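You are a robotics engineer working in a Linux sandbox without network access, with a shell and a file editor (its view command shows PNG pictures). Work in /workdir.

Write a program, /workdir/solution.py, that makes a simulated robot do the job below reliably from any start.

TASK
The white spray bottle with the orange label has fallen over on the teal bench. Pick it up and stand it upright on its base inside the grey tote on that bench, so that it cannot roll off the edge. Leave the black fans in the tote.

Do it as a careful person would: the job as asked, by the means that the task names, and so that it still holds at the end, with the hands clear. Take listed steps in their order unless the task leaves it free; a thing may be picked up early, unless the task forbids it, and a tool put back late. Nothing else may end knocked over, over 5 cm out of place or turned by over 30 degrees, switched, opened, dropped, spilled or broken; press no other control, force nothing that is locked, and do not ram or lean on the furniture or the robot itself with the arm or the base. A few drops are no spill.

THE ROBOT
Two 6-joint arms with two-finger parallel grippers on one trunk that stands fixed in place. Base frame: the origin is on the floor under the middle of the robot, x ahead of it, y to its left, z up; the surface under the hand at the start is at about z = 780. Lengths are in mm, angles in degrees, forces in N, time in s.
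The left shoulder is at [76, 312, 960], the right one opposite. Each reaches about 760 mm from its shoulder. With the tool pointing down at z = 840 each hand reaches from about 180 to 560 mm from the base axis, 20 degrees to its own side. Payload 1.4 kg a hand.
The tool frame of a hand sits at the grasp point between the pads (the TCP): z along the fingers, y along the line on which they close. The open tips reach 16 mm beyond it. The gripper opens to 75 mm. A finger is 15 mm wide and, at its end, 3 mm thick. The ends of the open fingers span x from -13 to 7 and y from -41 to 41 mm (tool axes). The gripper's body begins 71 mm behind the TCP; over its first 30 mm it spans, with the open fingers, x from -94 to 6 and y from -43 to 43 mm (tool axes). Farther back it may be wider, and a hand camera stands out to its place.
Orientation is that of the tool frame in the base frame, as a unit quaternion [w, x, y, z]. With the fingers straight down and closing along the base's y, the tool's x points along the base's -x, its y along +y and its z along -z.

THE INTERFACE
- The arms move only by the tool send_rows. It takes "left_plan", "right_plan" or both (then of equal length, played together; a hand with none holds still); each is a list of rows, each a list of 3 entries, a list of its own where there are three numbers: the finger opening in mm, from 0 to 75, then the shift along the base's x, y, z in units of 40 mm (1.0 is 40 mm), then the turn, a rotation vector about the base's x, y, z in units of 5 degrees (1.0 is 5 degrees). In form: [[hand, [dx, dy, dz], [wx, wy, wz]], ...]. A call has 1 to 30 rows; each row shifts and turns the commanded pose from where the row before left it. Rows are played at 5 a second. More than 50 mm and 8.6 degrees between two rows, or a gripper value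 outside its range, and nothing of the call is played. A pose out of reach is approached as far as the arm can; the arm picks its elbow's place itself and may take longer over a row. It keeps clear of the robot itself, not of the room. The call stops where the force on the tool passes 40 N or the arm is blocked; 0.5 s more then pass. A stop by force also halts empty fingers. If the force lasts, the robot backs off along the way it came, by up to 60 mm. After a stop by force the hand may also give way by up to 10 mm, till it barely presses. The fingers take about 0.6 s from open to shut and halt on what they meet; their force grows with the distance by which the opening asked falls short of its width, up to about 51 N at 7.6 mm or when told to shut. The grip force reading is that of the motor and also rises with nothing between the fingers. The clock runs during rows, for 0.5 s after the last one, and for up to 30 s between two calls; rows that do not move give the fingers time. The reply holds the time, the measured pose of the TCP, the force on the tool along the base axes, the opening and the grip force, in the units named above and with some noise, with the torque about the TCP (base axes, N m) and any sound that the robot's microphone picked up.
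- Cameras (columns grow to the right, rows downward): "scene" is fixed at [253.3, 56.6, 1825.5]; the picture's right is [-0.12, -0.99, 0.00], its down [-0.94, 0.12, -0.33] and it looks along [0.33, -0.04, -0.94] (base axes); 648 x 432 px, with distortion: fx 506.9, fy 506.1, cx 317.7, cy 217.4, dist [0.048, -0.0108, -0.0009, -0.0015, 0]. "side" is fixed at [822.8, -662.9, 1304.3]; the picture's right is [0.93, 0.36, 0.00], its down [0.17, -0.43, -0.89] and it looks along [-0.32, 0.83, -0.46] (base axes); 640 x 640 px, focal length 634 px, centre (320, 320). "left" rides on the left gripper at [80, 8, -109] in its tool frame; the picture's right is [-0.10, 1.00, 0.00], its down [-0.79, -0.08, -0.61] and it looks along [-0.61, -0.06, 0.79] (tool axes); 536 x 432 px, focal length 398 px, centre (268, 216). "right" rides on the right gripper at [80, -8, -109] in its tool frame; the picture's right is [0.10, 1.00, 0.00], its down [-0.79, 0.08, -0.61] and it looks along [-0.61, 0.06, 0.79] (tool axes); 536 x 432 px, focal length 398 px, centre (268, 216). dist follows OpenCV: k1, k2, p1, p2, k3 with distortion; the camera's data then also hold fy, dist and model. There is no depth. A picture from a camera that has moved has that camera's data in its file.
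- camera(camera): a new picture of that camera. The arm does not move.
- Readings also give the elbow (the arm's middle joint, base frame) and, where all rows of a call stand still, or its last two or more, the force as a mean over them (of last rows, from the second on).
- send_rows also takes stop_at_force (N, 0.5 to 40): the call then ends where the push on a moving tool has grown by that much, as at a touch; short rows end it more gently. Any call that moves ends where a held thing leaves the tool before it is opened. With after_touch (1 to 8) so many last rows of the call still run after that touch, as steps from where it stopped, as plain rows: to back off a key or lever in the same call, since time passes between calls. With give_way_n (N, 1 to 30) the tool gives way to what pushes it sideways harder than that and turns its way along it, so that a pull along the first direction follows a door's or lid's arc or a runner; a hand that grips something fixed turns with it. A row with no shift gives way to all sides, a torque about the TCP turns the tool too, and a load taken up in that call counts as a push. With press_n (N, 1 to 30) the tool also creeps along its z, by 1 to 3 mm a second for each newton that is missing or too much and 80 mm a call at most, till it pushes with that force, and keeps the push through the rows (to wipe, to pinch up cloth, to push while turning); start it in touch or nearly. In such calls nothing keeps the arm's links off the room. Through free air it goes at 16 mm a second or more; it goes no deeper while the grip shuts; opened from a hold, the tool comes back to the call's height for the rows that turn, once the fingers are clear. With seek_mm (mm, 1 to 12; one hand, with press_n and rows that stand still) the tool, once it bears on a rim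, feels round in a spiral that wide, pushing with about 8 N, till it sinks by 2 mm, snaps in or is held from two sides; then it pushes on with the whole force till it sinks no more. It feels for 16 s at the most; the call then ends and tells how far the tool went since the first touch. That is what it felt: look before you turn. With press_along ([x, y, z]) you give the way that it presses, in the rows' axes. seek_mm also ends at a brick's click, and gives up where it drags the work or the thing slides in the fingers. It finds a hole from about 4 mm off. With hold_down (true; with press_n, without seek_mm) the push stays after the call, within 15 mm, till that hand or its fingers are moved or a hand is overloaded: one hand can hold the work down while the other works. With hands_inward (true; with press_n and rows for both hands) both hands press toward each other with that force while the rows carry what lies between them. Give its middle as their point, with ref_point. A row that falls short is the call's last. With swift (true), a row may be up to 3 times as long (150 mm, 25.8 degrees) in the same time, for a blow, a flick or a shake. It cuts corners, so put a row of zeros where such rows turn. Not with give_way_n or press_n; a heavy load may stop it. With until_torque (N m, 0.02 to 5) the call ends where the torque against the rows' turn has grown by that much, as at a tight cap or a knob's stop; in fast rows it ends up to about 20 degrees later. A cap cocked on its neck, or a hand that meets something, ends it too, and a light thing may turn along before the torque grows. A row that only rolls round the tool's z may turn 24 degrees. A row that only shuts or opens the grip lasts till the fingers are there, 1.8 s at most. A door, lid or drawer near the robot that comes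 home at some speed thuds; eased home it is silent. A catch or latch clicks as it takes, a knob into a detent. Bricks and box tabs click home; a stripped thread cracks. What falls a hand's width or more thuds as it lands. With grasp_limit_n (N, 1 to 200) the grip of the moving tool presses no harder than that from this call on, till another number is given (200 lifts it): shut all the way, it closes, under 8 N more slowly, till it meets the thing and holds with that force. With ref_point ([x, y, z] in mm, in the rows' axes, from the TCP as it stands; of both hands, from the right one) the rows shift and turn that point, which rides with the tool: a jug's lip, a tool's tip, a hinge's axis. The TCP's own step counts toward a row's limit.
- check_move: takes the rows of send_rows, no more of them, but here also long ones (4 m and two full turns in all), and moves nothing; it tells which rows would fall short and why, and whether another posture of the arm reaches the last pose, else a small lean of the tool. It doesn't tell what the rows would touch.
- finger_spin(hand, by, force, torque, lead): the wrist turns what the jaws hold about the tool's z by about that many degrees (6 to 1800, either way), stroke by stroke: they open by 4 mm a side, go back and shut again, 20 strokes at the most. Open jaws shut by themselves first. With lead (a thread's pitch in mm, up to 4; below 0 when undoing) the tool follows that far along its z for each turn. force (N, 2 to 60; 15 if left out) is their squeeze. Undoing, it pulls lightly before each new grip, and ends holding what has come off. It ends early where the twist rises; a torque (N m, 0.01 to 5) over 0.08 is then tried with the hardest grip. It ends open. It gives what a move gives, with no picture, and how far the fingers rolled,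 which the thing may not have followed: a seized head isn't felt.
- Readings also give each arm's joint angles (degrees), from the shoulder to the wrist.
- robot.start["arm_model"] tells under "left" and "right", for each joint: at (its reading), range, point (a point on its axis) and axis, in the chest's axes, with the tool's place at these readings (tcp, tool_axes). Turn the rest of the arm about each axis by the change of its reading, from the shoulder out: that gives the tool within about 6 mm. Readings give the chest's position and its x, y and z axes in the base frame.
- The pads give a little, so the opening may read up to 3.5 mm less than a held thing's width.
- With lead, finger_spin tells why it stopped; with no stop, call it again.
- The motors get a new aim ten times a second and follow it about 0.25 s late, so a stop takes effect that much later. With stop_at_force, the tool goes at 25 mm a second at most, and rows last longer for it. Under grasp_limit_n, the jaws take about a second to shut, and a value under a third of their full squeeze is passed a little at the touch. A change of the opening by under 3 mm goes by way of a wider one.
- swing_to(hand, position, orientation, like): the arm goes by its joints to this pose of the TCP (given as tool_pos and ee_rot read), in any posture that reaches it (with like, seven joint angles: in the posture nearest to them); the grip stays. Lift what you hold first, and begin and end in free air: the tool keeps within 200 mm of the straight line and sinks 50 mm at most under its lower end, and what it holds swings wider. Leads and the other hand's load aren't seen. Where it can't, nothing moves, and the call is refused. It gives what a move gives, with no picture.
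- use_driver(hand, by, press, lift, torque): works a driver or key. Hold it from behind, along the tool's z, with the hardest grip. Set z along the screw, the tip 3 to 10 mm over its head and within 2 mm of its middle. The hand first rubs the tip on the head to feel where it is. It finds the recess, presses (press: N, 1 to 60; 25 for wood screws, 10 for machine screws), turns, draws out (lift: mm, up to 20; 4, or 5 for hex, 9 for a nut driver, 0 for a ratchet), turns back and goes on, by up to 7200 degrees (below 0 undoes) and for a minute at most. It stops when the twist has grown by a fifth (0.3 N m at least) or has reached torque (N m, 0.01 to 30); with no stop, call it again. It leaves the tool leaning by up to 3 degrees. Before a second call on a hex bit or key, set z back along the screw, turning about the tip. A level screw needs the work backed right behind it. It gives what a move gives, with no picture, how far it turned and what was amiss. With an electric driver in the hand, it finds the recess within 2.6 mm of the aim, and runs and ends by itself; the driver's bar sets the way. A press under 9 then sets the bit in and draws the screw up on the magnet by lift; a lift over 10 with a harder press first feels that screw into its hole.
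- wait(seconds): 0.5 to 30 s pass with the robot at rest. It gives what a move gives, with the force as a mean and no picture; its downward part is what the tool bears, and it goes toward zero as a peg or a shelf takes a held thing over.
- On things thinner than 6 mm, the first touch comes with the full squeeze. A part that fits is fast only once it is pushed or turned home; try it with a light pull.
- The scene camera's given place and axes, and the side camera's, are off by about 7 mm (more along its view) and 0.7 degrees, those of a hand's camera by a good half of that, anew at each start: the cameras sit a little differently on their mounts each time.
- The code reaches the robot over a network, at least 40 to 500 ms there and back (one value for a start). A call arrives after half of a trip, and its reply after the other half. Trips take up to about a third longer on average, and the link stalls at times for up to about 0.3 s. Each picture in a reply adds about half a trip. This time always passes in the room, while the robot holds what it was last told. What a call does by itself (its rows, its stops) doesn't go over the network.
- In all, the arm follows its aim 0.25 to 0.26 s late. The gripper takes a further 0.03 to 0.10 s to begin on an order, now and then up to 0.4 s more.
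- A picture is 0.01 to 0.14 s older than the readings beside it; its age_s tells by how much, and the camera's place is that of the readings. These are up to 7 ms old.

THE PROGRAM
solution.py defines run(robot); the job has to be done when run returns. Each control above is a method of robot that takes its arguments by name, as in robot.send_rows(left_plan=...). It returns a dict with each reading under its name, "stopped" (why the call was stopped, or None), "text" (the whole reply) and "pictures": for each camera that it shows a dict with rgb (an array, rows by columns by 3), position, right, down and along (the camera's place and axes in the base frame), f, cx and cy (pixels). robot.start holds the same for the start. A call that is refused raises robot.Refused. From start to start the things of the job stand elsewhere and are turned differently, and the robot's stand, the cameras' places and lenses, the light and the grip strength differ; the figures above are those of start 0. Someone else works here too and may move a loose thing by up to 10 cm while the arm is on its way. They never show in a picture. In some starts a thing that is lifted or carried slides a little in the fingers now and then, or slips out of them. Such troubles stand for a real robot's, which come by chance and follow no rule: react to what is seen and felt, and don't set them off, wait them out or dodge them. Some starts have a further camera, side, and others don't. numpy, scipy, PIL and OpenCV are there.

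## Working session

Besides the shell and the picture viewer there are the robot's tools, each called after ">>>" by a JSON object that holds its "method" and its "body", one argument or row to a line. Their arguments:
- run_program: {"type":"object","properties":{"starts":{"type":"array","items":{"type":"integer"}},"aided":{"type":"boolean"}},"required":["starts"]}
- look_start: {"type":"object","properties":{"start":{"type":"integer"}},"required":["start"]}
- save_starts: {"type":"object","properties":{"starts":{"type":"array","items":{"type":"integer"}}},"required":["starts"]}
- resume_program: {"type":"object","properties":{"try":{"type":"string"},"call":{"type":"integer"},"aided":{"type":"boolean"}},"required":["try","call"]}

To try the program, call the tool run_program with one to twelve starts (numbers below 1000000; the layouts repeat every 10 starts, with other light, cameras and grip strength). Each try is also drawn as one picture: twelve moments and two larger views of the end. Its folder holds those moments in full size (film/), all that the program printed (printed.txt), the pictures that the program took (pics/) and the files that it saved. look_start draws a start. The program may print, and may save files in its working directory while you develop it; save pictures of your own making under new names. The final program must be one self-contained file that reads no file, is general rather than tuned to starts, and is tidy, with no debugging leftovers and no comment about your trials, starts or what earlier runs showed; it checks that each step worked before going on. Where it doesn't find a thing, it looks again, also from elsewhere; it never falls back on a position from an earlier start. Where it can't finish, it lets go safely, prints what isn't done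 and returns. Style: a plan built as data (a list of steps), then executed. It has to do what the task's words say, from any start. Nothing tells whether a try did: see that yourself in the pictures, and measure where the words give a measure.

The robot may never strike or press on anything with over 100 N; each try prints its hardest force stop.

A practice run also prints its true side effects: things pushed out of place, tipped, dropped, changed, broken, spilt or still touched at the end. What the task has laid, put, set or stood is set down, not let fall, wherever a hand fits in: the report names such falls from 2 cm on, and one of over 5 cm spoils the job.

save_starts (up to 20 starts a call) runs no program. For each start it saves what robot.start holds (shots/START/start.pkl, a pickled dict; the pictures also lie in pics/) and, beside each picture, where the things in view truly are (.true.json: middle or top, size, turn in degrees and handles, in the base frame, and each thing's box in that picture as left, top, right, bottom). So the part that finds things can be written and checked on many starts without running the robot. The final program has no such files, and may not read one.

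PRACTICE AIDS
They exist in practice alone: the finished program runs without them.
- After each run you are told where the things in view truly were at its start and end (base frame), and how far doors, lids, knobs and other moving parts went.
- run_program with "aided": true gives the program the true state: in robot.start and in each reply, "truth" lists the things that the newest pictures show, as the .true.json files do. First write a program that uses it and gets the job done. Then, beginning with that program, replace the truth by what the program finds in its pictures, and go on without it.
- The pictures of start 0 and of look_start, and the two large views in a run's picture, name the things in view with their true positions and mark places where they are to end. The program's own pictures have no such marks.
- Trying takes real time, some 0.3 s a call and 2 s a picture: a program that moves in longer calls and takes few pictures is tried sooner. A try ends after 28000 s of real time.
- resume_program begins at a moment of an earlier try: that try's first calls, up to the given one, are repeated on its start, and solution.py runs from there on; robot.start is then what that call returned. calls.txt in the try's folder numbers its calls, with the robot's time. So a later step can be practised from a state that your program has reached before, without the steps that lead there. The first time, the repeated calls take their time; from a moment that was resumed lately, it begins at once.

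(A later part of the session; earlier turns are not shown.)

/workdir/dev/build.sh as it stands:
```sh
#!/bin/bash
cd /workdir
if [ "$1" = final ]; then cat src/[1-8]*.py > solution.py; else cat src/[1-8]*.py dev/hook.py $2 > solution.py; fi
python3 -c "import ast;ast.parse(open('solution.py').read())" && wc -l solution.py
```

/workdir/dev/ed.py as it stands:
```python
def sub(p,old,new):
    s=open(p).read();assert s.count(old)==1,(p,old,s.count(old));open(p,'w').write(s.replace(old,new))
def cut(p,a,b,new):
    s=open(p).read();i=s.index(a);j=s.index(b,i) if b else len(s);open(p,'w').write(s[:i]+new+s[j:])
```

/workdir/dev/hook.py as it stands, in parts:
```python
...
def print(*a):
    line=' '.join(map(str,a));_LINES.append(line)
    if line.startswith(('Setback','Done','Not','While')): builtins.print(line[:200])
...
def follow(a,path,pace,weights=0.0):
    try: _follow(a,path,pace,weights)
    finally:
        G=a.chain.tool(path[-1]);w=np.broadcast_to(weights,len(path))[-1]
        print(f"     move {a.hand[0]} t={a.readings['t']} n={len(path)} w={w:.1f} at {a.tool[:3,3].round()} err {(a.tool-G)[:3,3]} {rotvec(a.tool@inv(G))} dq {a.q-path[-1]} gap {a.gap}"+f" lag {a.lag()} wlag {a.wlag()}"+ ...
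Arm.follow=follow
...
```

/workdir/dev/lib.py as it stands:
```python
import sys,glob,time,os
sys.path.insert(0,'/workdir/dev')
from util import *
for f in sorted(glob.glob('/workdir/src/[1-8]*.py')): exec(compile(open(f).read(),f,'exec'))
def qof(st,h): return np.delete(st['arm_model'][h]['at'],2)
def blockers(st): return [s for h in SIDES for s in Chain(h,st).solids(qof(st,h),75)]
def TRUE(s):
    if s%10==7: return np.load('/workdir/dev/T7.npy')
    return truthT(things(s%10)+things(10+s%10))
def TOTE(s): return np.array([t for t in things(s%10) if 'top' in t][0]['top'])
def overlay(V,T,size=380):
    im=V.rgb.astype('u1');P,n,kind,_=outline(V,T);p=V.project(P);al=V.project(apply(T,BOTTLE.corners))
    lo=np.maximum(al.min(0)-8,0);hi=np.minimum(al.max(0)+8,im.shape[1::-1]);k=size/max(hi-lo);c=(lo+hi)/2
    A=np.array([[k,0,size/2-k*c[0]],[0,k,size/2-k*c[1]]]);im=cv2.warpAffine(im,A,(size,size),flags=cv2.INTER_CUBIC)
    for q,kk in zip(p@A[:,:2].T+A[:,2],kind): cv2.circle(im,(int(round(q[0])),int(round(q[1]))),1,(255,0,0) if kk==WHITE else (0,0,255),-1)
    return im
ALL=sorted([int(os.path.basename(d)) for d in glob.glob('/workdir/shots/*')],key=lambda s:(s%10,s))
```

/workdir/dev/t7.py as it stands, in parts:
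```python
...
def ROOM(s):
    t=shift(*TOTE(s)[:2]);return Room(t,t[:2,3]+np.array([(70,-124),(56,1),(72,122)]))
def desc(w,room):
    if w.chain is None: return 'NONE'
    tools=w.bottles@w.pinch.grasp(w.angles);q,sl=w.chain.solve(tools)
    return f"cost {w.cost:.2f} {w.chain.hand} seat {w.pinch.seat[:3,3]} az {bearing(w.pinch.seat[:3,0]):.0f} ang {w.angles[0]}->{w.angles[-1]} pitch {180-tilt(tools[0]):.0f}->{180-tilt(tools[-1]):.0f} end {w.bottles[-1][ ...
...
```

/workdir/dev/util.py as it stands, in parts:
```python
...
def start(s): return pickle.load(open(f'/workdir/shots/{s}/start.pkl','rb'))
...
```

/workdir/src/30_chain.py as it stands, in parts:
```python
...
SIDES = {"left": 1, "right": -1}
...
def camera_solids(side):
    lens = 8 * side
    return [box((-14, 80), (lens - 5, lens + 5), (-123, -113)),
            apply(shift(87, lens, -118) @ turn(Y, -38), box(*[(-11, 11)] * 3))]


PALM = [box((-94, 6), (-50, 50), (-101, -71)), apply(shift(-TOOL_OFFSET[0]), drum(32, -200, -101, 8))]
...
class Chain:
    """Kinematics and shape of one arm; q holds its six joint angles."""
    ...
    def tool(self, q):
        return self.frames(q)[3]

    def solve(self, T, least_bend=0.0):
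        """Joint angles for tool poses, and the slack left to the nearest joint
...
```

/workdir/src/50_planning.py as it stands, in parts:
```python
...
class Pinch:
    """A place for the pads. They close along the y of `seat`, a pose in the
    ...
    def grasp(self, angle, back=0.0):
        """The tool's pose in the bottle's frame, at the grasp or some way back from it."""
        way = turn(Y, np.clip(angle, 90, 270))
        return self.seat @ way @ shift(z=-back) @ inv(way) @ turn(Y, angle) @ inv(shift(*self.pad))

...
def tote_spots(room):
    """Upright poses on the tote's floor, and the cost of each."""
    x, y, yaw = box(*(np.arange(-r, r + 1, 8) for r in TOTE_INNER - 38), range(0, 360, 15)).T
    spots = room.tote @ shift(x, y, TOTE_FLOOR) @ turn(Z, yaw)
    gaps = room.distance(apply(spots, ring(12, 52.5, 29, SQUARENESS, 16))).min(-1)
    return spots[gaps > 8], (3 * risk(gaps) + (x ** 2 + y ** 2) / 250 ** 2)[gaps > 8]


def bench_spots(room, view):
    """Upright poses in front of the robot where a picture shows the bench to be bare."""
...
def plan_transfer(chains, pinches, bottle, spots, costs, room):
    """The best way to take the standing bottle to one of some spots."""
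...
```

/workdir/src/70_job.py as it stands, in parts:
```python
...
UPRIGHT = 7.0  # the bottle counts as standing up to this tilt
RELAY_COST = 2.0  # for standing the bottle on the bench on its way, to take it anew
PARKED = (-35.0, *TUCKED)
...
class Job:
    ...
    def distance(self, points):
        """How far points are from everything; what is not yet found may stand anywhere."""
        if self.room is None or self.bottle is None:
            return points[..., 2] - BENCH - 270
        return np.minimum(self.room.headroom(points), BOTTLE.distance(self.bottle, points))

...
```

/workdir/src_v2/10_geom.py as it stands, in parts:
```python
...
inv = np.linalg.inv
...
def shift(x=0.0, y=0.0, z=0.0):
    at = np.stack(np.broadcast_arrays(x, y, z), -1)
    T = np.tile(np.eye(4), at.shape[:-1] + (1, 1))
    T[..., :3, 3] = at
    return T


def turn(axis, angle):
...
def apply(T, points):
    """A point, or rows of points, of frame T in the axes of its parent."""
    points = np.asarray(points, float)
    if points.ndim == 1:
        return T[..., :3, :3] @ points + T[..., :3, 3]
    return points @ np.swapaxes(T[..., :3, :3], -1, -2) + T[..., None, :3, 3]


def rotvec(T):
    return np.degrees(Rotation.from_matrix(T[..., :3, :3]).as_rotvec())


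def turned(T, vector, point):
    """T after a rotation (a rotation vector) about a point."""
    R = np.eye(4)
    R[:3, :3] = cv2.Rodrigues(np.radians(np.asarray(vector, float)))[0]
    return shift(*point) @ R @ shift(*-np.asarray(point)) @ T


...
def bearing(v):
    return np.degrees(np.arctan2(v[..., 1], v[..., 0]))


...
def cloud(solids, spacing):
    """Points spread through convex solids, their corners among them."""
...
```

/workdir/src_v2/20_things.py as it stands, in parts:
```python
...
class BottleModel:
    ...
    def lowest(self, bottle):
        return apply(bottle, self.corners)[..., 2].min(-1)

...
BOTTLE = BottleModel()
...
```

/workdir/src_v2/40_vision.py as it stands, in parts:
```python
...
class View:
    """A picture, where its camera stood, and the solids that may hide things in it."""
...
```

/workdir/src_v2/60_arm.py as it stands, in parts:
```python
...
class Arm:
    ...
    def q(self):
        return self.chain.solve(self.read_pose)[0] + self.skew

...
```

```bash
cd /workdir; sed -i 's/^RELAY_COST = 2.0 /RELAY_COST = 0.6 /' src/70_job.py; cd dev; cat > t9.py <<'EOF'
from t7 import *
for s in (5,0):
    st=start(s);chains=[Chain(h,st) for h in SIDES];room=ROOM(s);B=TRUE(s)
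    v=View(st['pictures']['scene'],np.eye(4),blockers(st));t=time.time()
    bare=bench_spots(room,v);on=[plan_transfer(chains,P,b,*tote_spots(room),room) for b in bare]
    for b,w in zip(bare,on): print(b[:2,3],round(bearing(b[:3,0])),desc(w,room))
    rel=bare,RELAY_COST+np.array([w.cost for w in on])
    w=plan_transfer(chains,P,B,*[np.concatenate(p) for p in zip(tote_spots(room),rel)],room);print(s,desc(w,room),time.time()-t)
    break
EOF
python3 t9.py
```

```text
[ 400. -140.] -25 cost 3.26 left seat [ -2.   0. 253.] az 0 ang 80.0->80.0 pitch 100->100 end [708.  20. 784.] yaw 15 top 943 gap 11 slack 11 lee 15 load [16. 20. 27.  0. 21.] lean 6 q5 [128. 142. 142. 138. 138.]
[ 400. -140.] 0 cost 1.30 right seat [ -2.   0. 253.] az 0 ang 90.0->90.0 pitch 90->90 end [ 724. -172.  784.] yaw -30 top 943 gap 28 slack 14 lee 18 load [17. 18. 18.  8. 31.] lean 6 q5 [134. 156. 156. 143. 143.]
[ 400. -140.] 25 cost 1.49 right seat [ -2.   0. 253.] az 0 ang 90.0->90.0 pitch 90->90 end [ 724. -172.  784.] yaw -30 top 943 gap 28 slack 14 lee 18 load [12. 18. 18.  8. 31.] lean 6 q5 [ 90. 156. 156. 143. 143.]
[400.   0.] -25 cost 3.25 left seat [ -2.   0. 253.] az 0 ang 80.0->80.0 pitch 100->100 end [708.  20. 784.] yaw 15 top 943 gap 11 slack 11 lee 15 load [ 9.  9. 28.  0. 21.] lean 6 q5 [116. 146. 146. 138. 138.]
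[400.   0.] 0 cost 1.34 right seat [ -2.   0. 253.] az 0 ang 90.0->90.0 pitch 90->90 end [ 724. -188.  784.] yaw 60 top 945 gap 38 slack 16 lee 20 load [23. 12. 12. 14. 13.] lean 10 q5 [151.  18.  18.  25.  26.]
[400.   0.] 25 cost 1.16 right seat [ -2.   0. 253.] az 0 ang 90.0->90.0 pitch 90->90 end [ 724. -188.  784.] yaw 60 top 945 gap 38 slack 16 lee 20 load [30. 12. 12. 14. 13.] lean 10 q5 [116.  18.  18.  25.  26.]
[400. 140.] -25 NONE
[400. 140.] 0 cost 1.42 right seat [ -2.   0. 253.] az 0 ang 90.0->90.0 pitch 90->90 end [ 724. -188.  784.] yaw 60 top 945 gap 38 slack 17 lee 21 load [15. 17. 17. 14. 13.] lean 10 q5 [159.  23.  23.  25.  26.]
[400. 140.] 25 cost 1.03 right seat [ -2.   0. 253.] az 0 ang 90.0->90.0 pitch 90->90 end [ 724. -188.  784.] yaw 60 top 945 gap 38 slack 17 lee 21 load [39. 17. 17. 14. 13.] lean 10 q5 [128.  23.  23.  25.  26.]
[ 480. -140.] -25 cost 1.49 right seat [ -2.   0. 253.] az 0 ang 90.0->90.0 pitch 90->90 end [ 716. -156.  784.] yaw 60 top 945 gap 31 slack 19 lee 23 load [18. 15. 15. 14. 22.] lean 10 q5 [156.  21.  21.  29.  29.]
[ 480. -140.] 0 cost 1.11 right seat [ -2.   0. 253.] az 0 ang 90.0->90.0 pitch 90->90 end [ 724. -188.  784.] yaw 60 top 945 gap 38 slack 16 lee 20 load [30. 12. 12. 14. 13.] lean 10 q5 [123.  18.  18.  25.  26.]
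[ 480. -140.] 25 cost 1.17 right seat [ -2.   0. 253.] az 0 ang 90.0->90.0 pitch 90->90 end [ 724. -188.  784.] yaw 60 top 945 gap 38 slack 16 lee 20 load [26. 12. 12. 14. 13.] lean 10 q5 [83. 18. 18. 25. 26.]
[480.   0.] -25 cost 2.97 left seat [ -2.   0. 253.] az 0 ang 80.0->80.0 pitch 100->100 end [708.  20. 784.] yaw 15 top 943 gap 11 slack 11 lee 15 load [13. 15. 31.  0. 21.] lean 6 q5 [106. 143. 143. 138. 138.]
[480.   0.] 0 cost 1.05 right seat [ -2.   0. 253.] az 0 ang 90.0->90.0 pitch 90->90 end [ 724. -188.  784.] yaw 60 top 945 gap 38 slack 17 lee 21 load [34. 15. 15. 14. 13.] lean 10 q5 [140.  21.  21.  25.  26.]
[480.   0.] 25 cost 1.00 right seat [ -2.   0. 253.] az 0 ang 90.0->90.0 pitch 90->90 end [ 724. -188.  784.] yaw 60 top 945 gap 38 slack 17 lee 21 load [34. 15. 15. 14. 13.] lean 10 q5 [106.  21.  21.  25.  26.]
[480. 140.] -25 cost 3.31 left seat [ -2.   0. 253.] az 0 ang 80.0->80.0 pitch 100->100 end [708.  20. 784.] yaw 15 top 943 gap 11 slack 11 lee 15 load [10.  8. 28.  0. 21.] lean 6 q5 [ 83. 146. 146. 138. 138.]
[480. 140.] 0 cost 1.25 right seat [ -2.   0. 253.] az 0 ang 80.0->80.0 pitch 100->100 end [ 724. -148.  784.] yaw -30 top 943 gap 28 slack 23 lee 10 load [21. 25. 25. 11. 30.] lean 6 q5 [149. 149. 149. 144. 144.]
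[480. 140.] 25 cost 1.11 right seat [ -2.   0. 253.] az 0 ang 80.0->80.0 pitch 100->100 end [ 716. -124.  784.] yaw 60 top 943 gap 31 slack 19 lee 18 load [23. 26. 26. 15. 28.] lean 6 q5 [119.  32.  32.  34.  34.]
5 cost 1.93 left seat [ -2.   0. 253.] az 0 ang 110.0->110.0 pitch 70->70 end [480.   0. 780.] yaw 0 top 829 gap 98 slack 44 lee 48 load [65. 31. 31. 35. 40.] lean 0 q5 [109. 133. 133. 134. 134.] 22.095361948013306
```

```bash
cd /workdir; python3 - <<'EOF'
exec(open('dev/ed.py').read())
p='dev/hook.py'
sub(p,'''f" lag {a.lag()} wlag {a.wlag()}"+(f" model {a.yielded[1:5]}" if w else ''))''','''(f" model {a.yielded[1:5]} q {a.q.round()}" if w else ''))''')
EOF
dev/build.sh dev
```

```text
1583 solution.py
```

>>> {"method": "run_program", "body": {
  "starts": [5,7,1,0],
  "aided": true
}}

```text
start 5: the program ran to its end; ended at 237 s after 97 calls; force stops 0; side effects: none; picture: runs/014_start5/film.png
truly, at the start (base frame, mm): spray bottle middle [612.0, 150.0, 915.0], turned 0.0 degrees; grey fan tote 3 top [780.0, -114.0, 784.0], turned 0.0 degrees; spare fan middle [837.0, -112.0, 793.0], turned 45.0 degrees; spray bottle trigger middle [576.0, 150.0, 1005.0], turned to -0.0 degrees (shut 0.0, open 20.0)
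truly, at the end (base frame, mm): spray bottle middle [708.0, -110.0, 919.0], turned 63.0 degrees; grey fan tote 3 top [780.0, -114.0, 784.0], turned 0.0 degrees; spare fan middle [837.0, -112.0, 793.0], turned 45.0 degrees
truly, parts that move: spray bottle trigger turns from 0 (shut) to 20 (open) degrees: -0 at the start, -0 to -0 on the way, -0 at the end
Done: the bottle stands upright in the tote.

start 7: the program ran to its end; ended at 230 s after 70 calls; force stops 5, the hardest at 40 N; side effects: spray is still touched; side tote is still touched; picture: runs/014_start7/film.png
truly, at the start (base frame, mm): spray bottle middle [754.0, 185.0, 868.0], turned -85.0 degrees; grey fan tote 3 top [708.0, 50.0, 784.0], turned 0.0 degrees; spare fan middle [765.0, 51.0, 793.0], turned 46.0 degrees
truly, at the end (base frame, mm): spray bottle middle [718.0, 190.0, 861.0], turned -86.0 degrees; grey fan tote 3 top [703.0, 51.0, 784.0], turned 1.0 degrees; spare fan middle [761.0, 53.0, 793.0], turned 47.0 degrees; spray bottle trigger middle [798.0, 233.0, 897.0], turned to -0.0 degrees (shut 0.0, open 20.0); spare fan middle [773.0, 173.0, 793.0], turned 97.0 degrees; grey fan tote 3 middle [703.0, 51.0, 840.0], turned 91.0 degrees; spare fan middle [776.0, -73.0, 793.0], turned 27.0 degrees; cylinder head middle [778.0, 600.0, 794.0], turned 0.0 degrees
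truly, parts that move: spray bottle trigger turns from 0 (shut) to 20 (open) degrees: -0 at the start, -0 to -0 on the way, -0 at the end
Setback: the pads do not get to their seat
Setback: the pads do not get to their seat
Setback: the hand's camera does not show the bottle where it should be
Setback: the move was stopped: stopped in row 5 (left hand): the force on the tool passed its limit at 40 N (the readings are from after the stop); the commanded pose is now the measured one
Setback: the move was stopped: stopped in row 8 (left hand): the arm was blocked; the commanded pose is now the measured one
Setback: the move was stopped: stopped in row 14 (left hand): the arm was blocked (hand on something outside); the commanded pose is now the measured one
While backing off: the move was stopped: stopped in row 3 (left hand): the force on the tool passed its limit at 40 N (the readings are from after the stop); the commanded pose is now the measured one
While backing off: the way is out of the arm's reach
Setback: the move was stopped: stopped in row 1 (left hand): the force on the tool passed its limit at 40 N (the readings are from after the stop); the commanded pose is now the measured one
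Setback: the move was stopped: stopped in row 1 (left hand): the force on the tool passed its limit at 40 N (the readings are from after the stop); the commanded pose is now the measured one
Setback: the move was stopped: stopped in row 1 (left hand): the force on the tool passed its limit at 40 N (the readings are from after the stop); the commanded pose is now the measured one
Not done: the bottle was not seen to stand upright in the tote.

start 1: the program ran to its end; ended at 193 s after 71 calls; force stops 0; side effects: none; picture: runs/014_start1/film.png
truly, at the start (base frame, mm): spray bottle middle [340.0, 204.0, 833.0], turned -78.0 degrees; grey fan tote 3 top [730.0, 43.0, 784.0], turned 0.0 degrees; spare fan middle [787.0, 45.0, 793.0], turned 45.0 degrees; spray bottle trigger middle [249.0, 207.0, 799.0], turned to -0.0 degrees (shut 0.0, open 20.0)
truly, at the end (base frame, mm): spray bottle middle [667.0, 86.0, 919.0], turned 27.0 degrees; grey fan tote 3 top [730.0, 43.0, 784.0], turned 0.0 degrees; spare fan middle [787.0, 45.0, 793.0], turned 45.0 degrees
truly, parts that move: spray bottle trigger turns from 0 (shut) to 20 (open) degrees: -0 at the start, -0 to -0 on the way, -0 at the end
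Done: the bottle stands upright in the tote.

start 0: the program ran to its end; ended at 209 s after 83 calls; force stops 0; side effects: none; picture: runs/014_start0/film.png
truly, at the start (base frame, mm): spray bottle middle [512.0, 100.0, 915.0], turned 0.0 degrees; grey fan tote 3 top [763.0, 0.0, 784.0], turned 0.0 degrees; spare fan middle [820.0, 2.0, 793.0], turned 45.0 degrees; spray bottle trigger middle [476.0, 100.0, 1005.0], turned to -0.0 degrees (shut 0.0, open 20.0)
truly, at the end (base frame, mm): spray bottle middle [696.0, -102.0, 919.0], turned 61.0 degrees; grey fan tote 3 top [763.0, 0.0, 784.0], turned 0.0 degrees; spare fan middle [820.0, 2.0, 793.0], turned 45.0 degrees
truly, parts that move: spray bottle trigger turns from 0 (shut) to 20 (open) degrees: -0 at the start, -0 to -0 on the way, -0 at the end
Setback: the move was stopped: stopped in row 19 (left hand): the held thing left the tool; the commanded pose is now the measured one
Setback: the move was stopped: stopped in row 13 (right hand): the held thing left the tool; the commanded pose is now the measured one
Done: the bottle stands upright in the tote.
```

```bash
cd /workdir; cut -c1-240 runs/014_start7/dev.txt
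```

```text
   look True scene tote (array([724.,  75.]), -0.6, [[782.0, 74.0], [787.0, -53.0], [795.0, 193.0]]) bottle [654. 198. 807.] up [50.  4. 27.] yaw -85 | mid err [18. 26.  4.] 23s
     move l t=17.7 n=1 w=0.0 at [ 310.  474. 1150.] err [ 0.7 -0.6  2.2] [ 0.4 -0.6  0.1] dq [ 0.3 -0.4  0.1 -0.5  0.2  0.3] gap 75.0
     move r t=22.5 n=1 w=0.0 at [ 309. -474. 1150.] err [-0.4  1.2  2. ] [-0.  -0.1 -0. ] dq [ 0.2 -0.  -0.5  0.4  0.1  0.2] gap 75.1
   look True scene tote (array([724.,  76.]), -0.7, [[782.0, 74.0], [787.0, -52.0], [796.0, 194.0]]) bottle [654. 198. 807.] up [50.  4. 27.] yaw -85 | mid err [18. 26.  4.] 23s
   way 6.21 left seat [  0.   0. 158.] az 90 ang 50.0->107.5 end [641. 197. 784.] up [-0. -0. 57.] yaw -85 top 807 lean 4 3s
Step: go near the bottle
     fingers (70,) gap 70.0 force 0.1 at [ 310.  475. 1152.]
     move l t=47.7 n=1 w=0.0 at [ 658.  196. 1000.] err [ 2.4 -2.   3.8] [-0.1 -0.9  0.2] dq [ 0.2  0.  -0.3 -0.6  0.4  0.2] gap 70.0
Step: check that nothing has moved
Step: close in on the bottle
     sight a=0.84 moved [-23.  -21.2 -13.2] [-1.1  4.1  0.2] tcp_b [ -15.8 -164.2  111.1] z_b [-0.4 51.  26.1] | err head [ -3.   3. -12.] base [-8.  7. -3.] rot [ 1.7  2.4 -0.2] true tilt 63.3
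     move l t=52.9 n=3 w=0.0 at [763. 189. 940.] err [ 2.9 -0.3  3.3] [-0.  -0.4  0.4] dq [ 0.1  1.  -2.5  1.1  0.5  0.2] gap 70.0
     sight a=0.95 moved [ 3.9 -2.6 -2.6] [-0.4 -0.7  0.9] tcp_b [ -2.4 -61.8 155.7] z_b [ 0.3 44.1 36.6] | err head [19.  5. 12.] base [24.  7.  3.] rot [ 2.4 -2.3  0.6] true tilt 63.3
     move l t=55.8 n=3 w=0.0 at [786. 186. 898.] err [ 3.3 -1.8 10.7] [-0.2 -1.6 -0.1] dq [ 0.1 -0.1 -0.9 -0.6  0.1 -0.1] gap 69.9
     sight a=0.59 moved [-9.4  1.1 -5.6] [-0.6 -0.9 -1. ] tcp_b [  3.1 -15.5 168.8] z_b [-1.  43.4 37.4] | err head [7. 2. 5.] base [12. 11. -6.] rot [ 2.1 -2.6 -1.2] true tilt 63.3
     move l t=58.4 n=1 w=0.0 at [779. 185. 892.] err [ 5.  -7.1 13.2] [-0.7 -3.1 -0.9] dq [ 0.4 -0.7  0.9 -3.5 -0.5 -0.1] gap 69.9
     move l t=60.2 n=1 w=0.0 at [777. 185. 888.] err [ 3.1 -7.   9. ] [-0.6 -1.  -1.1] dq [ 0.3  0.2 -1.7  0.3 -0.8  0. ] gap 69.7
     sight a=0.49 moved [-2.5 -2.7 -0. ] [0.5 0.6 0.8] tcp_b [  4.5 -11.7 161.6] z_b [ 2.2 42.8 38. ] | err head [ 3.  5. -1.] base [ 6.  8. -6.] rot [ 3.1 -1.   0.9] true tilt 63.3
     move l t=62.5 n=1 w=0.0 at [777. 183. 889.] err [ 3.8 -3.4  8.2] [-0.8 -1.5 -0.8] dq [-0.  -0.  -0.6 -0.9 -1.   0.1] gap 69.7
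     move l t=64.0 n=1 w=0.0 at [774. 184. 886.] err [ 1.2 -2.5  4.6] [-0.2 -0.1 -0.1] dq [ 0.2  0.4 -1.8  1.3  0.   0.2] gap 69.7
     sight a=0.49 moved [-5.1 -1.5 -1.8] [ 0.5  0.3 -0. ] tcp_b [  1.4  -8.8 161.3] z_b [ 0.3 43.7 37.1] | err head [-0.  0.  3.] base [ 4.  7. -7.] rot [ 3.2 -2.2 -0.2] true tilt 64.1
     move l t=66.3 n=1 w=0.0 at [771. 183. 884.] err [ 2.5 -0.4  4. ] [-0.2 -1.   0.5] dq [ 0.1  0.2 -0.5 -0.7  0.5  0.2] gap 69.7
     move l t=67.6 n=1 w=0.0 at [770. 183. 884.] err [ 1.6 -0.4  3.7] [-0.1 -0.9  0.3] dq [ 0.1 -0.1  0.  -0.8  0.4  0. ] gap 69.6
Setback: the pads do not get to their seat
     fingers (70,) gap 69.6 force 0.1 at [770. 183. 884.]
     move l t=73.5 n=8 w=0.0 at [699. 195. 990.] err [-17.3  16.5 -49.1] [2.  8.  1.9] dq [-0.8 -0.1  5.1  3.3  1.   0.5] gap 70.3
     move l t=81.4 n=1 w=0.0 at [ 303.  476. 1146.] err [-6.6  1.3 -1.8] [-0.2  1.   0.2] dq [-0.9 -0.2  0.2  1.  -0.2 -0.8] gap 70.3
   look True scene tote (array([719.,  77.]), 0.1, [[777.0, 76.0], [783.0, -50.0], [789.0, 193.0]]) bottle [620. 199. 808.] up [51.  4. 25.] yaw -85 | mid err [18. 26.  5.] 14s
   way 4.57 left seat [  0.   0. 172.] az 90 ang 55.0->105.0 end [640. 200. 784.] up [ 0.  0. 57.] yaw -85 top 808 lean 4 1s
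Step: go near the bottle
     fingers (60,) gap 60.1 force 0.0 at [ 302.  476. 1146.]
     move l t=104.6 n=1 w=0.0 at [ 656.  198. 1004.] err [ 2.3 -0.5  0.7] [-0.1 -0.4 -0. ] dq [-0.   0.6 -1.   0.  -0.  -0. ] gap 60.1
Step: check that nothing has moved
Step: close in on the bottle
     sight a=0.91 moved [ -1.  -22.5   3.5] [-0.   0.8 -1.2] tcp_b [ -19.3 -155.4  116.5] z_b [-0.7 53.7 20. ] | err head [16.  0. 12.] base [18.  9.  5.] rot [ 2.4 -1.5 -1.3] true tilt 66.5
     move l t=109.8 n=3 w=0.0 at [751. 188. 949.] err [ 3.6 -1.2 10.2] [-0.3 -1.2  0.3] dq [ 0.1  1.7 -4.8  2.   0.3  0.2] gap 60.1
     sight a=0.95 moved [ 0.5 -2.4 -4.4] [-0.3 -0.4  1. ] tcp_b [ -1.5 -68.4 176.1] z_b [ 0.7 46.4 33.6] | err head [19.  5. 12.] base [24.  5.  1.] rot [ 2.1 -2.6  0.9] true tilt 66.5
     move l t=112.8 n=3 w=0.0 at [760. 186. 879.] err [ 0.6 -3.6 -7.5] [-0.4  0.2 -0.5] dq [ 0.1  1.  -0.3 -0.5 -0.5  0.2] gap 60.2
     sight a=0.78 moved [-2.3 -3.  -0.5] [ 0.1  0.1 -0.5] tcp_b [ -1.9  -1.8 157.1] z_b [ 0.2 47.  32.8] | err head [16. -2. 10.] base [20.  5.  1.] rot [ 2.5 -2.2 -0.7] true tilt 66.6
     move l t=115.0 n=1 w=0.0 at [760. 184. 880.] err [ 0.6 -2.9 -6.5] [-0.5 -0.3 -0.5] dq [ 0.1 -0.1  1.9 -2.1 -0.6  0.1] gap 60.2
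     move l t=116.5 n=1 w=0.0 at [759. 187. 878.] err [-0.1 -0.2 -9. ] [ 0.2  1.2 -0.1] dq [-0.   3.  -4.9  3.1 -0.1  0. ] gap 60.2
     sight a=0.76 moved [8.6 1.6 2.7] [-0.4 -0.3 -1. ] tcp_b [ -0.9  -2.4 146.2] z_b [-1.1 47.7 31.7] | err head [25. -1. 13.] base [29. 10.  3.] rot [ 2.3 -2.5 -1.6] true tilt 66.6
     move l t=118.9 n=1 w=0.0 at [757. 191. 882.] err [-3.4 -2.8 -5.2] [ 0.2  0.7 -0.2] dq [ 0.3 -0.7  2.2 -0.7  0.1 -0.1] gap 60.0
     move l t=120.4 n=1 w=0.0 at [758. 192. 884.] err [-2.2 -1.7 -3.3] [ 0.4  1.4 -0.4] dq [ 0.2  1.9 -4.1  3.6 -0.1 -0.3] gap 60.1
     sight a=0.72 moved [2.8 1.1 0.3] [ 0.5 -0.3  1.4] tcp_b [ -2.4  -9.8 147.1] z_b [ 1.5 47.8 31.5] | err head [29.  6. 12.] base [34.  6.  2.] rot [ 2.4 -2.5  1.1] true tilt 66.5
     move l t=122.7 n=1 w=0.0 at [758. 190. 886.] err [-2.2 -0.4 -0.4] [ 0.   0.2 -0.6] dq [-0.1 -1.5  3.1 -1.4 -0.6 -0.3] gap 59.8
     move l t=124.1 n=1 w=0.0 at [759. 191. 887.] err [-1.2  0.4  1.3] [-0.   0.1  0. ] dq [-0.  -0.8  1.2 -0.3 -0.   0. ] gap 59.8
Setback: the pads do not get to their seat
     fingers (60,) gap 59.8 force 0.0 at [759. 191. 887.]
     move l t=129.4 n=8 w=0.0 at [ 712.  195. 1005.] err [ 0.9  9.7 -6.5] [0.7 0.8 1.5] dq [-0.6  0.8 -0.5  0.6  1.  -0. ] gap 60.0
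     move l t=137.2 n=1 w=0.0 at [ 305.  477. 1149.] err [-4.   1.8  1.2] [-0.2  0.2  0.4] dq [-0.9  0.  -0.5  0.8 -0.3 -0.3] gap 60.0
   look True scene tote (array([719.,  76.]), 0.4, [[777.0, 75.0], [786.0, -51.0], [791.0, 195.0]]) bottle [614. 201. 809.] up [52.  4. 25.] yaw -84 | mid err [18. 26.  5.] 14s
   way 5.26 left seat [  0.   0. 172.] az 90 ang 55.0->105.0 end [634. 203. 784.] up [-0. -0. 57.] yaw -81 top 809 lean 4 1s
Step: go near the bottle
     fingers (60,) gap 60.0 force 0.0 at [ 305.  477. 1149.]
     move l t=160.8 n=1 w=0.0 at [655. 190. 996.] err [ 4.3 -2.4 -6.8] [-0.4 -0.1 -0.3] dq [ 0.   1.5 -1.2 -0.4 -0.4  0. ] gap 60.0
Step: check that nothing has moved
Step: close in on the bottle
     sight a=0.90 moved [  0.4 -23.4   4.7] [-1.5  0.4 -1.4] tcp_b [ -14.  -146.8  114.5] z_b [-1.6 53.9 19.4] | err head [17. -1. 13.] base [19.  9.  5.] rot [ 3.  -1.5 -1.1] true tilt 67.0
     move l t=166.2 n=3 w=0.0 at [ 741.  188. 1019.] err [-2.2 -7.9 81.5] [-2.  -6.6 -0.7] dq [ 0.6 -5.6 -2.7  1.6 -0.3  0.4] gap 60.0
     sight a=0.00 moved [0. 0. 0.] [-0. -0.  0.] tcp_b [   2.5 -131.8  199.7] z_b [ 1.5 42.9 37.9] | err head [19. 12. 16.] base [22. 16.  7.] rot [ 4.2 -1.9  0.9] true tilt 67.0
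Setback: the hand's camera does not show the bottle where it should be
     move l t=168.3 n=1 w=0.0 at [ 746.  188. 1001.] err [ 436.6 -287.1 -146.7] [  6.9 -24.3 -28.5] dq [ 47.4  75.5 -58.9 -40.5  15.4   9.6] gap 60.0
Setback: the move was stopped: stopped in row 5 (left hand): the force on the tool passed its limit at 40 N (the readings are from after the stop); the commanded pose is now the measured one
     move l t=170.5 n=1 w=0.0 at [696. 255. 910.] err [ 386.5 -219.6 -237.8] [  6.1  -1.3 -26.6] dq [ 42.2  80.6 -62.5 -19.7  14.4   8.2] gap 60.0
Setback: the move was stopped: stopped in row 8 (left hand): the arm was blocked; the commanded pose is now the measured one
     move l t=179.6 n=2 w=0.0 at [ 302.  475. 1148.] err [-7.1 -0.2  0.1] [ 0.2  0.6 -0.5] dq [-0.8 -0.8  0.4  0.8 -0.4 -1.3] gap 60.0
   look True scene tote (array([719.,  77.]), 0.4, [[777.0, 76.0], [786.0, -53.0], [791.0, 193.0]]) bottle [613. 204. 809.] up [52.  4. 24.] yaw -85 | mid err [18. 27.  4.] 14s
   way 5.68 left seat [  0.   0. 172.] az 90 ang 55.0->105.0 end [633. 205. 784.] up [-0. -0. 57.] yaw -82 top 809 lean 4 1s
Step: go near the bottle
     fingers (60,) gap 60.0 force 0.1 at [ 302.  474. 1147.]
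     move l t=202.8 n=1 w=0.0 at [ 655.  194. 1016.] err [ 4.1 -2.8 12.5] [-0.7 -2.2 -0. ] dq [ 0.2  0.6 -3.   0.2 -0.   0.2] gap 60.0
Step: check that nothing has moved
Step: close in on the bottle
     sight a=0.89 moved [ -1.  -11.   21.9] [ 0.  -2.7 -0. ] tcp_b [  -6.8 -152.1  124.2] z_b [ 0.5 54.3 18.4] | err head [14. 13. 32.] base [22. 20. 14.] rot [ 3.9 -4.3  0.2] true tilt 67.0
     move l t=208.5 n=3 w=0.0 at [718. 191. 936.] err [-7.5 -8.6 -4.6] [0.6 7.4 0.1] dq [  0.8  13.8 -31.   25.1   0.1   1.4] gap 60.4
Setback: the move was stopped: stopped in row 14 (left hand): the arm was blocked (hand on something outside); the commanded pose is now the measured one
     fingers (60,) gap 60.4 force 0.3 at [703. 194. 891.]
While backing off: the move was stopped: stopped in row 3 (left hand): the force on the tool passed its limit at 40 N (the readings are from after the stop); the commanded pose is now the measured one
While backing off: the way is out of the arm's reach
     move l t=217.0 n=2 w=0.0 at [698. 193. 882.] err [ 388.9 -281.7 -266.2] [  8.5  -2.  -31.1] dq [ 48.4  82.7 -59.3 -25.7  17.2   7.8] gap 60.2
Setback: the move was stopped: stopped in row 1 (left hand): the force on the tool passed its limit at 40 N (the readings are from after the stop); the commanded pose is now the measured one
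     move l t=224.1 n=2 w=0.0 at [699. 193. 884.] err [ 389.9 -281.6 -264.1] [  8.5  -2.5 -31.1] dq [ 48.3  81.7 -57.7 -26.9  17.2   7.8] gap 60.2
Setback: the move was stopped: stopped in row 1 (left hand): the force on the tool passed its limit at 40 N (the readings are from after the stop); the commanded pose is now the measured one
     move l t=228.4 n=2 w=0.0 at [699. 193. 884.] err [ 389.9 -281.6 -264.1] [  8.5  -2.5 -31.1] dq [ 48.3  81.7 -57.7 -26.9  17.2   7.8] gap 60.2
Setback: the move was stopped: stopped in row 1 (left hand): the force on the tool passed its limit at 40 N (the readings are from after the stop); the commanded pose is now the measured one
Not done: the bottle was not seen to stand upright in the tote.
```

View /workdir/runs/014_start7/film.png

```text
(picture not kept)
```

```bash
cd /workdir; grep -n "16[0-9]\.\|170\.\|20[0-9]\.\|21[0-9]\." runs/014_start7/calls.txt | cut -d: -f2; cat > solution.py <<'EOF'
def run(robot):
    s=robot.start
    print({k:v for k,v in s.items() if k.startswith('left')});print(s['text'][:600])
    r=robot.wait(seconds=2)
    print({k:v for k,v in r.items() if k.startswith('left')})
EOF
```

```text
51 160.8 s send_rows
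52 161.1 s camera
53 161.7 s camera
54 166.2 s send_rows
55 166.4 s camera
56 168.3 s send_rows
57 170.5 s send_rows
63 202.8 s send_rows
64 203.1 s camera
65 203.8 s camera
66 208.5 s send_rows
67 210.1 s send_rows
68 217.0 s send_rows
```

>>> {"method": "resume_program", "body": {
  "try": "014_start7",
  "call": 54,
  "aided": true
}}

```text
start 7: the program ran to its end; ended at 167 s after 1 calls; force stops 0; side effects: none; picture: runs/015_start7/film.png
truly, at the start (base frame, mm): spray bottle middle [754.0, 185.0, 868.0], turned -85.0 degrees; grey fan tote 3 top [708.0, 50.0, 784.0], turned 0.0 degrees; spare fan middle [765.0, 51.0, 793.0], turned 46.0 degrees
truly, at the end (base frame, mm): spray bottle middle [720.0, 188.0, 862.0], turned -84.0 degrees; grey fan tote 3 top [703.0, 51.0, 784.0], turned 1.0 degrees; spare fan middle [761.0, 53.0, 793.0], turned 47.0 degrees; spray bottle trigger middle [799.0, 233.0, 897.0], turned to -0.0 degrees (shut 0.0, open 20.0); spare fan middle [773.0, 173.0, 793.0], turned 97.0 degrees; grey fan tote 3 middle [703.0, 51.0, 840.0], turned 91.0 degrees; spare fan middle [776.0, -73.0, 793.0], turned 27.0 degrees; cylinder head middle [778.0, 600.0, 794.0], turned 0.0 degrees
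truly, parts that move: spray bottle trigger turns from 0 (shut) to 20 (open) degrees: -0 at the start, -0 to -0 on the way, -0 at the end
{'left_tool_pos': [737.4, 189.0, 925.5], 'left_ee_rot': [0.476, -0.032, 0.878, 0.036], 'left_wrist_force': [-9.4, 2.4, -0.1], 'left_ft_torque': [-0.03, -0.05, 0.09], 'left_finger_gap': 60.0, 'left_grasp_force': 0.1, 'left_joint angles': [12.6, 69.0, 0.0, 25.6, 29.8, 105.9, 8.4], 'left_elbow': [319.9, 244.4, 1054.6], "left joints allow a turn about the tool's z of": [120.0, -110.0]}
t: 164.1
left_tool_pos: [737.4, 189.0, 925.5]
left_ee_rot: [0.476, -0.032, 0.878, 0.036]
left_wrist_force: [-9.4, 2.4, -0.1]
left_ft_torque: [-0.03, -0.05, 0.09]
left_finger_gap: 60.0
left_grasp_force: 0.1
left_joint angles: [12.6, 69.0, 0.0, 25.6, 29.8, 105.9, 8.4]
left_elbow: [319.9, 244.4, 1054.6]
right_tool_pos: [308.0, -473.5, 1151.8]
right_ee_rot: [0.331, 0.284, 0.894, -0.103]
right_wrist_force: [-0.1, 0.2, -1.2]
right_ft_torque: [-0.01, -0.02, -0.02]
right_finger_gap: 75.1
right_grasp_force: 0.0
right_joint angles: [-35.1, -10.3, 0.0, 79.4, 70.4, 89.9, 0.2]
right_elbow: [36.6, -283.6, 1
{'left_tool_pos': [738.9, 188.8, 931.0], 'left_ee_rot': [0.482, -0.033, 0.875, 0.035], 'left_wrist_force': [3.5, -1.4, 2.0], 'left_mean force': [2.72, -1.1, 1.56], 'left_ft_torque': [0.0, 0.08, 0.04], 'left_finger_gap': 60.0, 'left_grasp_force': 0.0, 'left_joint angles': [12.6, 69.0, 0.0, 25.0, 29.8, 105.9, 8.4], 'left_elbow': [319.9, 244.4, 1054.6]}
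```

```bash
cd /workdir/dev; cat > t10.py <<'EOF'
from lib import *
np.set_printoptions(suppress=True,linewidth=200,precision=2)
c=Chain('left',start(7))
for pos,(w,*xyz),j in (([737.4,189.0,925.5],[0.476,-0.032,0.878,0.036],[12.6,69.0,25.6,29.8,105.9,8.4]),([738.9,188.8,931.0],[0.482,-0.033,0.875,0.035],[12.6,69,25,29.8,105.9,8.4])):
    T=shift(*pos);T[:3,:3]=Rotation.from_quat([*xyz,w]).as_matrix();print(c.solve(T),j,c.tool(j)[:3,3]-pos,rotvec(c.tool(j)@inv(T)))
for s in (0,3,5,7,17,27):
  st=start(s)
  for h in SIDES:
    c=Chain(h,st);w,*xyz=st[h+'_ee_rot'];T=shift(*st[h+'_tool_pos']);T[:3,:3]=Rotation.from_quat([*xyz,w]).as_matrix();j=np.delete(st[h+'_joint angles'],2)
    print(s,h,c.foot,c.solve(T)[0]-j,c.tool(j)[:3,3]-T[:3,3])
print(start(7)['arm_model']['left'])
print(TRUE(7))
EOF
python3 t10.py
```

```text
(array([ 12.58,  69.  ,  25.62,  29.83, 105.85,   8.37]), np.float64(2.7590983428030995)) [12.6, 69.0, 25.6, 29.8, 105.9, 8.4] [ 0.1  -0.08  0.24] [-0.01 -0.06  0.04]
(array([ 12.59,  68.73,  25.43,  29.49, 105.91,   8.35]), np.float64(2.6745411877964216)) [12.6, 69, 25, 29.8, 105.9, 8.4] [-0.1  -0.17 -0.86] [-0.02  0.13  0.01]
0 left [ 59.8 300.2 959.9] [-0.03 -0.   -0.08  0.09  0.08  0.11] [ 0.32 -0.15 -0.39]
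0 right [  59.8 -299.8  959.9] [-0.03 -0.05  0.02  0.03  0.05 -0.06] [-0.    0.44 -0.17]
3 left [ 60.2 299.9 960.1] [-0.    0.02  0.02  0.03  0.07 -0.02] [ 0.09 -0.27  0.17]
3 right [  60.2 -300.1  960.1] [ 0.06  0.   -0.06  0.04  0.04 -0.02] [-0.14 -0.23 -0.21]
5 left [ 59.8 300.  960.1] [ 0.05  0.13 -0.07  0.04  0.06  0.08] [-0.22 -0.05  0.21]
5 right [  59.8 -300.   960.1] [ 0.03  0.08 -0.2   0.09  0.06  0.01] [-0.31 -0.18 -0.43]
7 left [ 59.9 300.  960.1] [-0.06 -0.07  0.09 -0.08 -0.05 -0.1 ] [ 0.   -0.21  0.05]
7 right [  59.9 -300.   960.1] [-0.07  0.07 -0.11  0.06 -0.06  0.06] [-0.27  0.19 -0.06]
17 left [ 60.  299.8 959.8] [ 0.01  0.02 -0.13  0.16  0.11 -0.02] [ 0.15 -0.37 -0.48]
17 right [  60.  -300.2  959.8] [ 0.08  0.02 -0.07  0.06  0.06 -0.04] [-0.1  -0.25 -0.15]
27 left [ 60.  300.1 959.9] [-0.02 -0.07  0.03 -0.03 -0.06 -0.16] [ 0.08 -0.06 -0.14]
27 right [  60.  -299.9  959.9] [-0.    0.05 -0.09  0.05 -0.06 -0.12] [-0.2  -0.05 -0.05]
{'at': [13.5, 10.28, 0.0, 81.92, 87.79, 90.34, 13.17], 'range': [[-148.0, 173.0], [-88.0, 118.0], [0.0, 0.0], [2.0, 175.0], [-88.0, 88.0], [2.0, 178.0], [-118.0, 118.0]], 'point': [[60.0, 300.0, -40.9], [79.4, 295.3, 0.0], [79.4, 295.3, 0.0], [125.2, 284.3, 259.8], [365.5, 226.6, 310.3], [404.0, 217.4, 236.3], [365.6, 226.9, 201.0]], 'axis': [[0.0, 0.0, -1.0], [0.2334, 0.9724, 0.0], [0.0, 0.0, 0.0], [0.2334, 0.9724, 0.0], [0.2334, 0.9724, 0.0], [0.9724, -0.2334, 0.0001], [-0.0015, -0.0058, 1.0]], 'slides': [False, False, False, False, False, False, False], 'tcp': [321.8, 227.9, 69.9], 'tool_axes': [[-1.0, 0.0057, -0.0014], [0.0057, 1.0, 0.0058], [0.0015, 0.0058, -1.0]]}
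[[  0.09   0.44   0.89 633.61]
 [ -1.     0.02   0.09 169.02]
 [  0.02  -0.9    0.44 808.94]
 [  0.     0.     0.     1.  ]]
```

>>> {"method": "look_start", "body": {
  "start": 7
}}

```text
t: 0.0
left_tool_pos: [321.8, 227.9, 1029.9]
left_ee_rot: [0.001, 0.003, 1.0, 0.002]
left_wrist_force: [-0.9, -0.4, -0.4]
left_ft_torque: [0.04, 0.03, -0.01]
left_finger_gap: 75.0
left_grasp_force: 0.0
left_joint angles: [13.5, 10.3, 0.0, 81.9, 87.8, 90.3, 13.2]
left_elbow: [123.9, 283.2, 1221.2]
right_tool_pos: [396.9, -299.9, 884.5]
right_ee_rot: [-0.001, -0.005, 1.0, -0.003]
right_wrist_force: [-0.5, -0.3, 0.1]
right_ft_torque: [-0.03, -0.01, -0.01]
right_finger_gap: 75.1
right_grasp_force: 0.2
right_joint angles: [0.3, 26.8, 0.0, 93.3, 60.0, 90.4, -0.4]
right_elbow: [197.7, -298.4, 1195.6]
chest position: [-0.1, -0.0, 960.1]
chest axes: [[1.0, 0.0, 0.0], [0.0, 1.0, 0.0], [0.0, 0.0, 1.0]]
pictures: runs/016_start7/pics/000_scene.png, runs/016_start7/pics/000_right.png, runs/016_start7/pics/000_left.png, runs/016_start7/pics/000_side.png
```

View /workdir/runs/016_start7/pics/000_side.png

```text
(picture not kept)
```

```bash
cd /workdir/dev; cat ov.py; python3 ov.py 014_start7:
```

```text
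from lib import *
import pickle
def load(run): return pickle.load(open(f'/workdir/runs/{run}/log.pkl','rb'))
def mkview(e):
    V=View(e['picture'],np.eye(4),e['blockers']);V.eye=e['eye'];V.axes=e['axes'];return V
def full(V,T,k=.62):
    im=V.rgb.astype('u1').copy()
    if T is not None:
        P,n,kind,_=outline(V,T)
        for q,kk in zip(V.project(P),kind): cv2.circle(im,(int(round(q[0])),int(round(q[1]))),1,(255,0,0) if kk==WHITE else (0,0,255),-1)
    return cv2.resize(im,(int(536*k),int(432*k)),interpolation=cv2.INTER_AREA)
if __name__=='__main__':
    ims=[]
    for a in sys.argv[1:]:
        run,ids=a.split(':');L=load(run)
        if ids=='': print([(i,e['camera'][:2],e['step'][:7],round(e.get('share',-1),2)) for i,e in enumerate(L) if e['camera'] in SIDES]);continue
        for i in ids.split(','):
            e=L[int(i)];V=mkview(e);T=e.get('fit',e['guess'])
            ims.append(full(V,T) if e['camera'] in SIDES else cv2.resize(overlay(V,T,332),(332,267)))
    if ims: save('/tmp/m.png',grid(ims,3))
[(3, 'le', 'close_i', 0.84), (4, 'le', 'close_i', 0.95), (5, 'le', 'close_i', 0.59), (6, 'le', 'close_i', 0.49), (7, 'le', 'close_i', 0.49), (10, 'le', 'close_i', 0.91), (11, 'le', 'close_i', 0.95), (12, 'le', 'close_i', 0.78), (13, 'le', 'close_i', 0.76), (14, 'le', 'close_i', 0.72), (17, 'le', 'close_i', 0.9), (18, 'le', 'close_i', 0.0), (21, 'le', 'close_i', 0.89)]
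```

```bash
cd /workdir/dev; cat > t11.py <<'EOF'
from t7 import *
np.set_printoptions(suppress=True,linewidth=220,precision=0)
c=Chain('left',start(7));room=ROOM(7);B0=TRUE(7)
print(B0[:3,3],BOTTLE.lowest(B0))
cam=cloud(camera_solids(1),5);palm=cloud(PALM[:1],10)
for s in (0,20,35):
    B=shift(-s)@turned(B0,[0,s/10,0],B0[:3,3])
    for z,depth in ((145,8),(152,8),(158,8),(165,8),(172,8),(182,8),(192,8)):
        p=Pinch(shift(z=z)@turn(Z,90),50,75,(0,0,depth),28,0);out=[]
        for a in (42,46,50,54,58,62):
            T=B@p.grasp(a);sl=c.solve(T)[1]
            out.append(f"{a}: sl{sl:4.0f} belly{BOTTLE.distance(B,apply(T,cam)).min():4.0f} wall{room.distance(apply(T,cam)).min():3.0f}")
        print(s,z,' | '.join(out))
EOF
python3 t11.py; python3 ov.py 014_start7:3,4,5,7,11,12
```

```text
[634. 169. 809.] 785.6088965338384
0 145 42: sl  43 belly  -6 wall 29 | 46: sl  34 belly  -6 wall 26 | 50: sl  24 belly  -2 wall 24 | 54: sl  12 belly  10 wall 23 | 58: sl  -1 belly  18 wall 23 | 62: sl -15 belly  28 wall 24
0 152 42: sl  37 belly -12 wall 35 | 46: sl  28 belly -12 wall 33 | 50: sl  17 belly  -2 wall 31 | 54: sl   6 belly  10 wall 30 | 58: sl  -7 belly  18 wall 29 | 62: sl -21 belly  28 wall 30
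0 158 42: sl  32 belly -18 wall 40 | 46: sl  23 belly -12 wall 38 | 50: sl  12 belly  -2 wall 36 | 54: sl   0 belly  10 wall 35 | 58: sl -13 belly  18 wall 35 | 62: sl -27 belly  28 wall 35
0 165 42: sl  26 belly -22 wall 44 | 46: sl  16 belly -12 wall 44 | 50: sl   6 belly  -2 wall 42 | 54: sl  -6 belly  10 wall 41 | 58: sl -19 belly  18 wall 41 | 62: sl -33 belly  28 wall 42
0 172 42: sl  20 belly -22 wall 43 | 46: sl  10 belly -12 wall 43 | 50: sl  -1 belly  -2 wall 43 | 54: sl -12 belly  10 wall 43 | 58: sl -25 belly  18 wall 43 | 62: sl -39 belly  28 wall 43
0 182 42: sl  11 belly -22 wall 42 | 46: sl   1 belly -12 wall 43 | 50: sl -10 belly  -2 wall 43 | 54: sl -22 belly  10 wall 42 | 58: sl -35 belly  18 wall 42 | 62: sl -49 belly  28 wall 42
0 192 42: sl   2 belly -22 wall 42 | 46: sl  -8 belly -12 wall 42 | 50: sl -19 belly  -2 wall 42 | 54: sl -31 belly  10 wall 41 | 58: sl -44 belly  18 wall 41 | 62: sl -58 belly  28 wall 41
20 145 42: sl  54 belly  -6 wall 10 | 46: sl  47 belly  -6 wall  7 | 50: sl  36 belly  -2 wall  6 | 54: sl  23 belly  10 wall  5 | 58: sl  10 belly  18 wall  5 | 62: sl  -4 belly  28 wall  6
20 152 42: sl  50 belly -12 wall 16 | 46: sl  40 belly -12 wall 14 | 50: sl  29 belly  -2 wall 12 | 54: sl  17 belly  10 wall 12 | 58: sl   4 belly  18 wall 12 | 62: sl -11 belly  28 wall 13
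20 158 42: sl  45 belly -18 wall 21 | 46: sl  35 belly -12 wall 19 | 50: sl  24 belly  -2 wall 18 | 54: sl  12 belly  10 wall 17 | 58: sl  -2 belly  18 wall 17 | 62: sl -16 belly  28 wall 18
20 165 42: sl  39 belly -22 wall 28 | 46: sl  29 belly -12 wall 26 | 50: sl  18 belly  -2 wall 24 | 54: sl   5 belly  10 wall 23 | 58: sl  -8 belly  18 wall 24 | 62: sl -23 belly  28 wall 25
20 172 42: sl  32 belly -22 wall 34 | 46: sl  22 belly -12 wall 32 | 50: sl  11 belly  -2 wall 30 | 54: sl  -1 belly  10 wall 30 | 58: sl -15 belly  18 wall 30 | 62: sl -29 belly  28 wall 31
20 182 42: sl  23 belly -22 wall 42 | 46: sl  13 belly -12 wall 41 | 50: sl   2 belly  -2 wall 40 | 54: sl -10 belly  10 wall 39 | 58: sl -24 belly  18 wall 39 | 62: sl -38 belly  28 wall 40
20 192 42: sl  14 belly -22 wall 42 | 46: sl   4 belly -12 wall 42 | 50: sl  -7 belly  -2 wall 42 | 54: sl -20 belly  10 wall 41 | 58: sl -33 belly  18 wall 41 | 62: sl -48 belly  28 wall 41
35 145 42: sl  59 belly  -6 wall -5 | 46: sl  54 belly  -6 wall -7 | 50: sl  45 belly  -2 wall -8 | 54: sl  32 belly  10 wall -8 | 58: sl  18 belly  18 wall -8 | 62: sl   4 belly  28 wall -7
35 152 42: sl  56 belly -12 wall  2 | 46: sl  50 belly -12 wall -0 | 50: sl  38 belly  -2 wall -1 | 54: sl  26 belly  10 wall -2 | 58: sl  12 belly  18 wall -1 | 62: sl  -3 belly  28 wall -1
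35 158 42: sl  53 belly -18 wall  7 | 46: sl  44 belly -12 wall  5 | 50: sl  33 belly  -2 wall  4 | 54: sl  20 belly  10 wall  4 | 58: sl   6 belly  18 wall  4 | 62: sl  -8 belly  28 wall  5
35 165 42: sl  48 belly -22 wall 14 | 46: sl  38 belly -12 wall 12 | 50: sl  26 belly  -2 wall 10 | 54: sl  14 belly  10 wall 10 | 58: sl  -0 belly  18 wall 11 | 62: sl -15 belly  28 wall 11
35 172 42: sl  42 belly -22 wall 20 | 46: sl  32 belly -12 wall 18 | 50: sl  20 belly  -2 wall 17 | 54: sl   7 belly  10 wall 17 | 58: sl  -7 belly  18 wall 17 | 62: sl -21 belly  28 wall 18
35 182 42: sl  33 belly -22 wall 29 | 46: sl  22 belly -12 wall 27 | 50: sl  11 belly  -2 wall 26 | 54: sl  -2 belly  10 wall 26 | 58: sl -16 belly  18 wall 26 | 62: sl -31 belly  28 wall 27
35 192 42: sl  24 belly -22 wall 38 | 46: sl  13 belly -12 wall 36 | 50: sl   1 belly  -2 wall 35 | 54: sl -12 belly  10 wall 35 | 58: sl -25 belly  18 wall 35 | 62: sl -40 belly  28 wall 36
```

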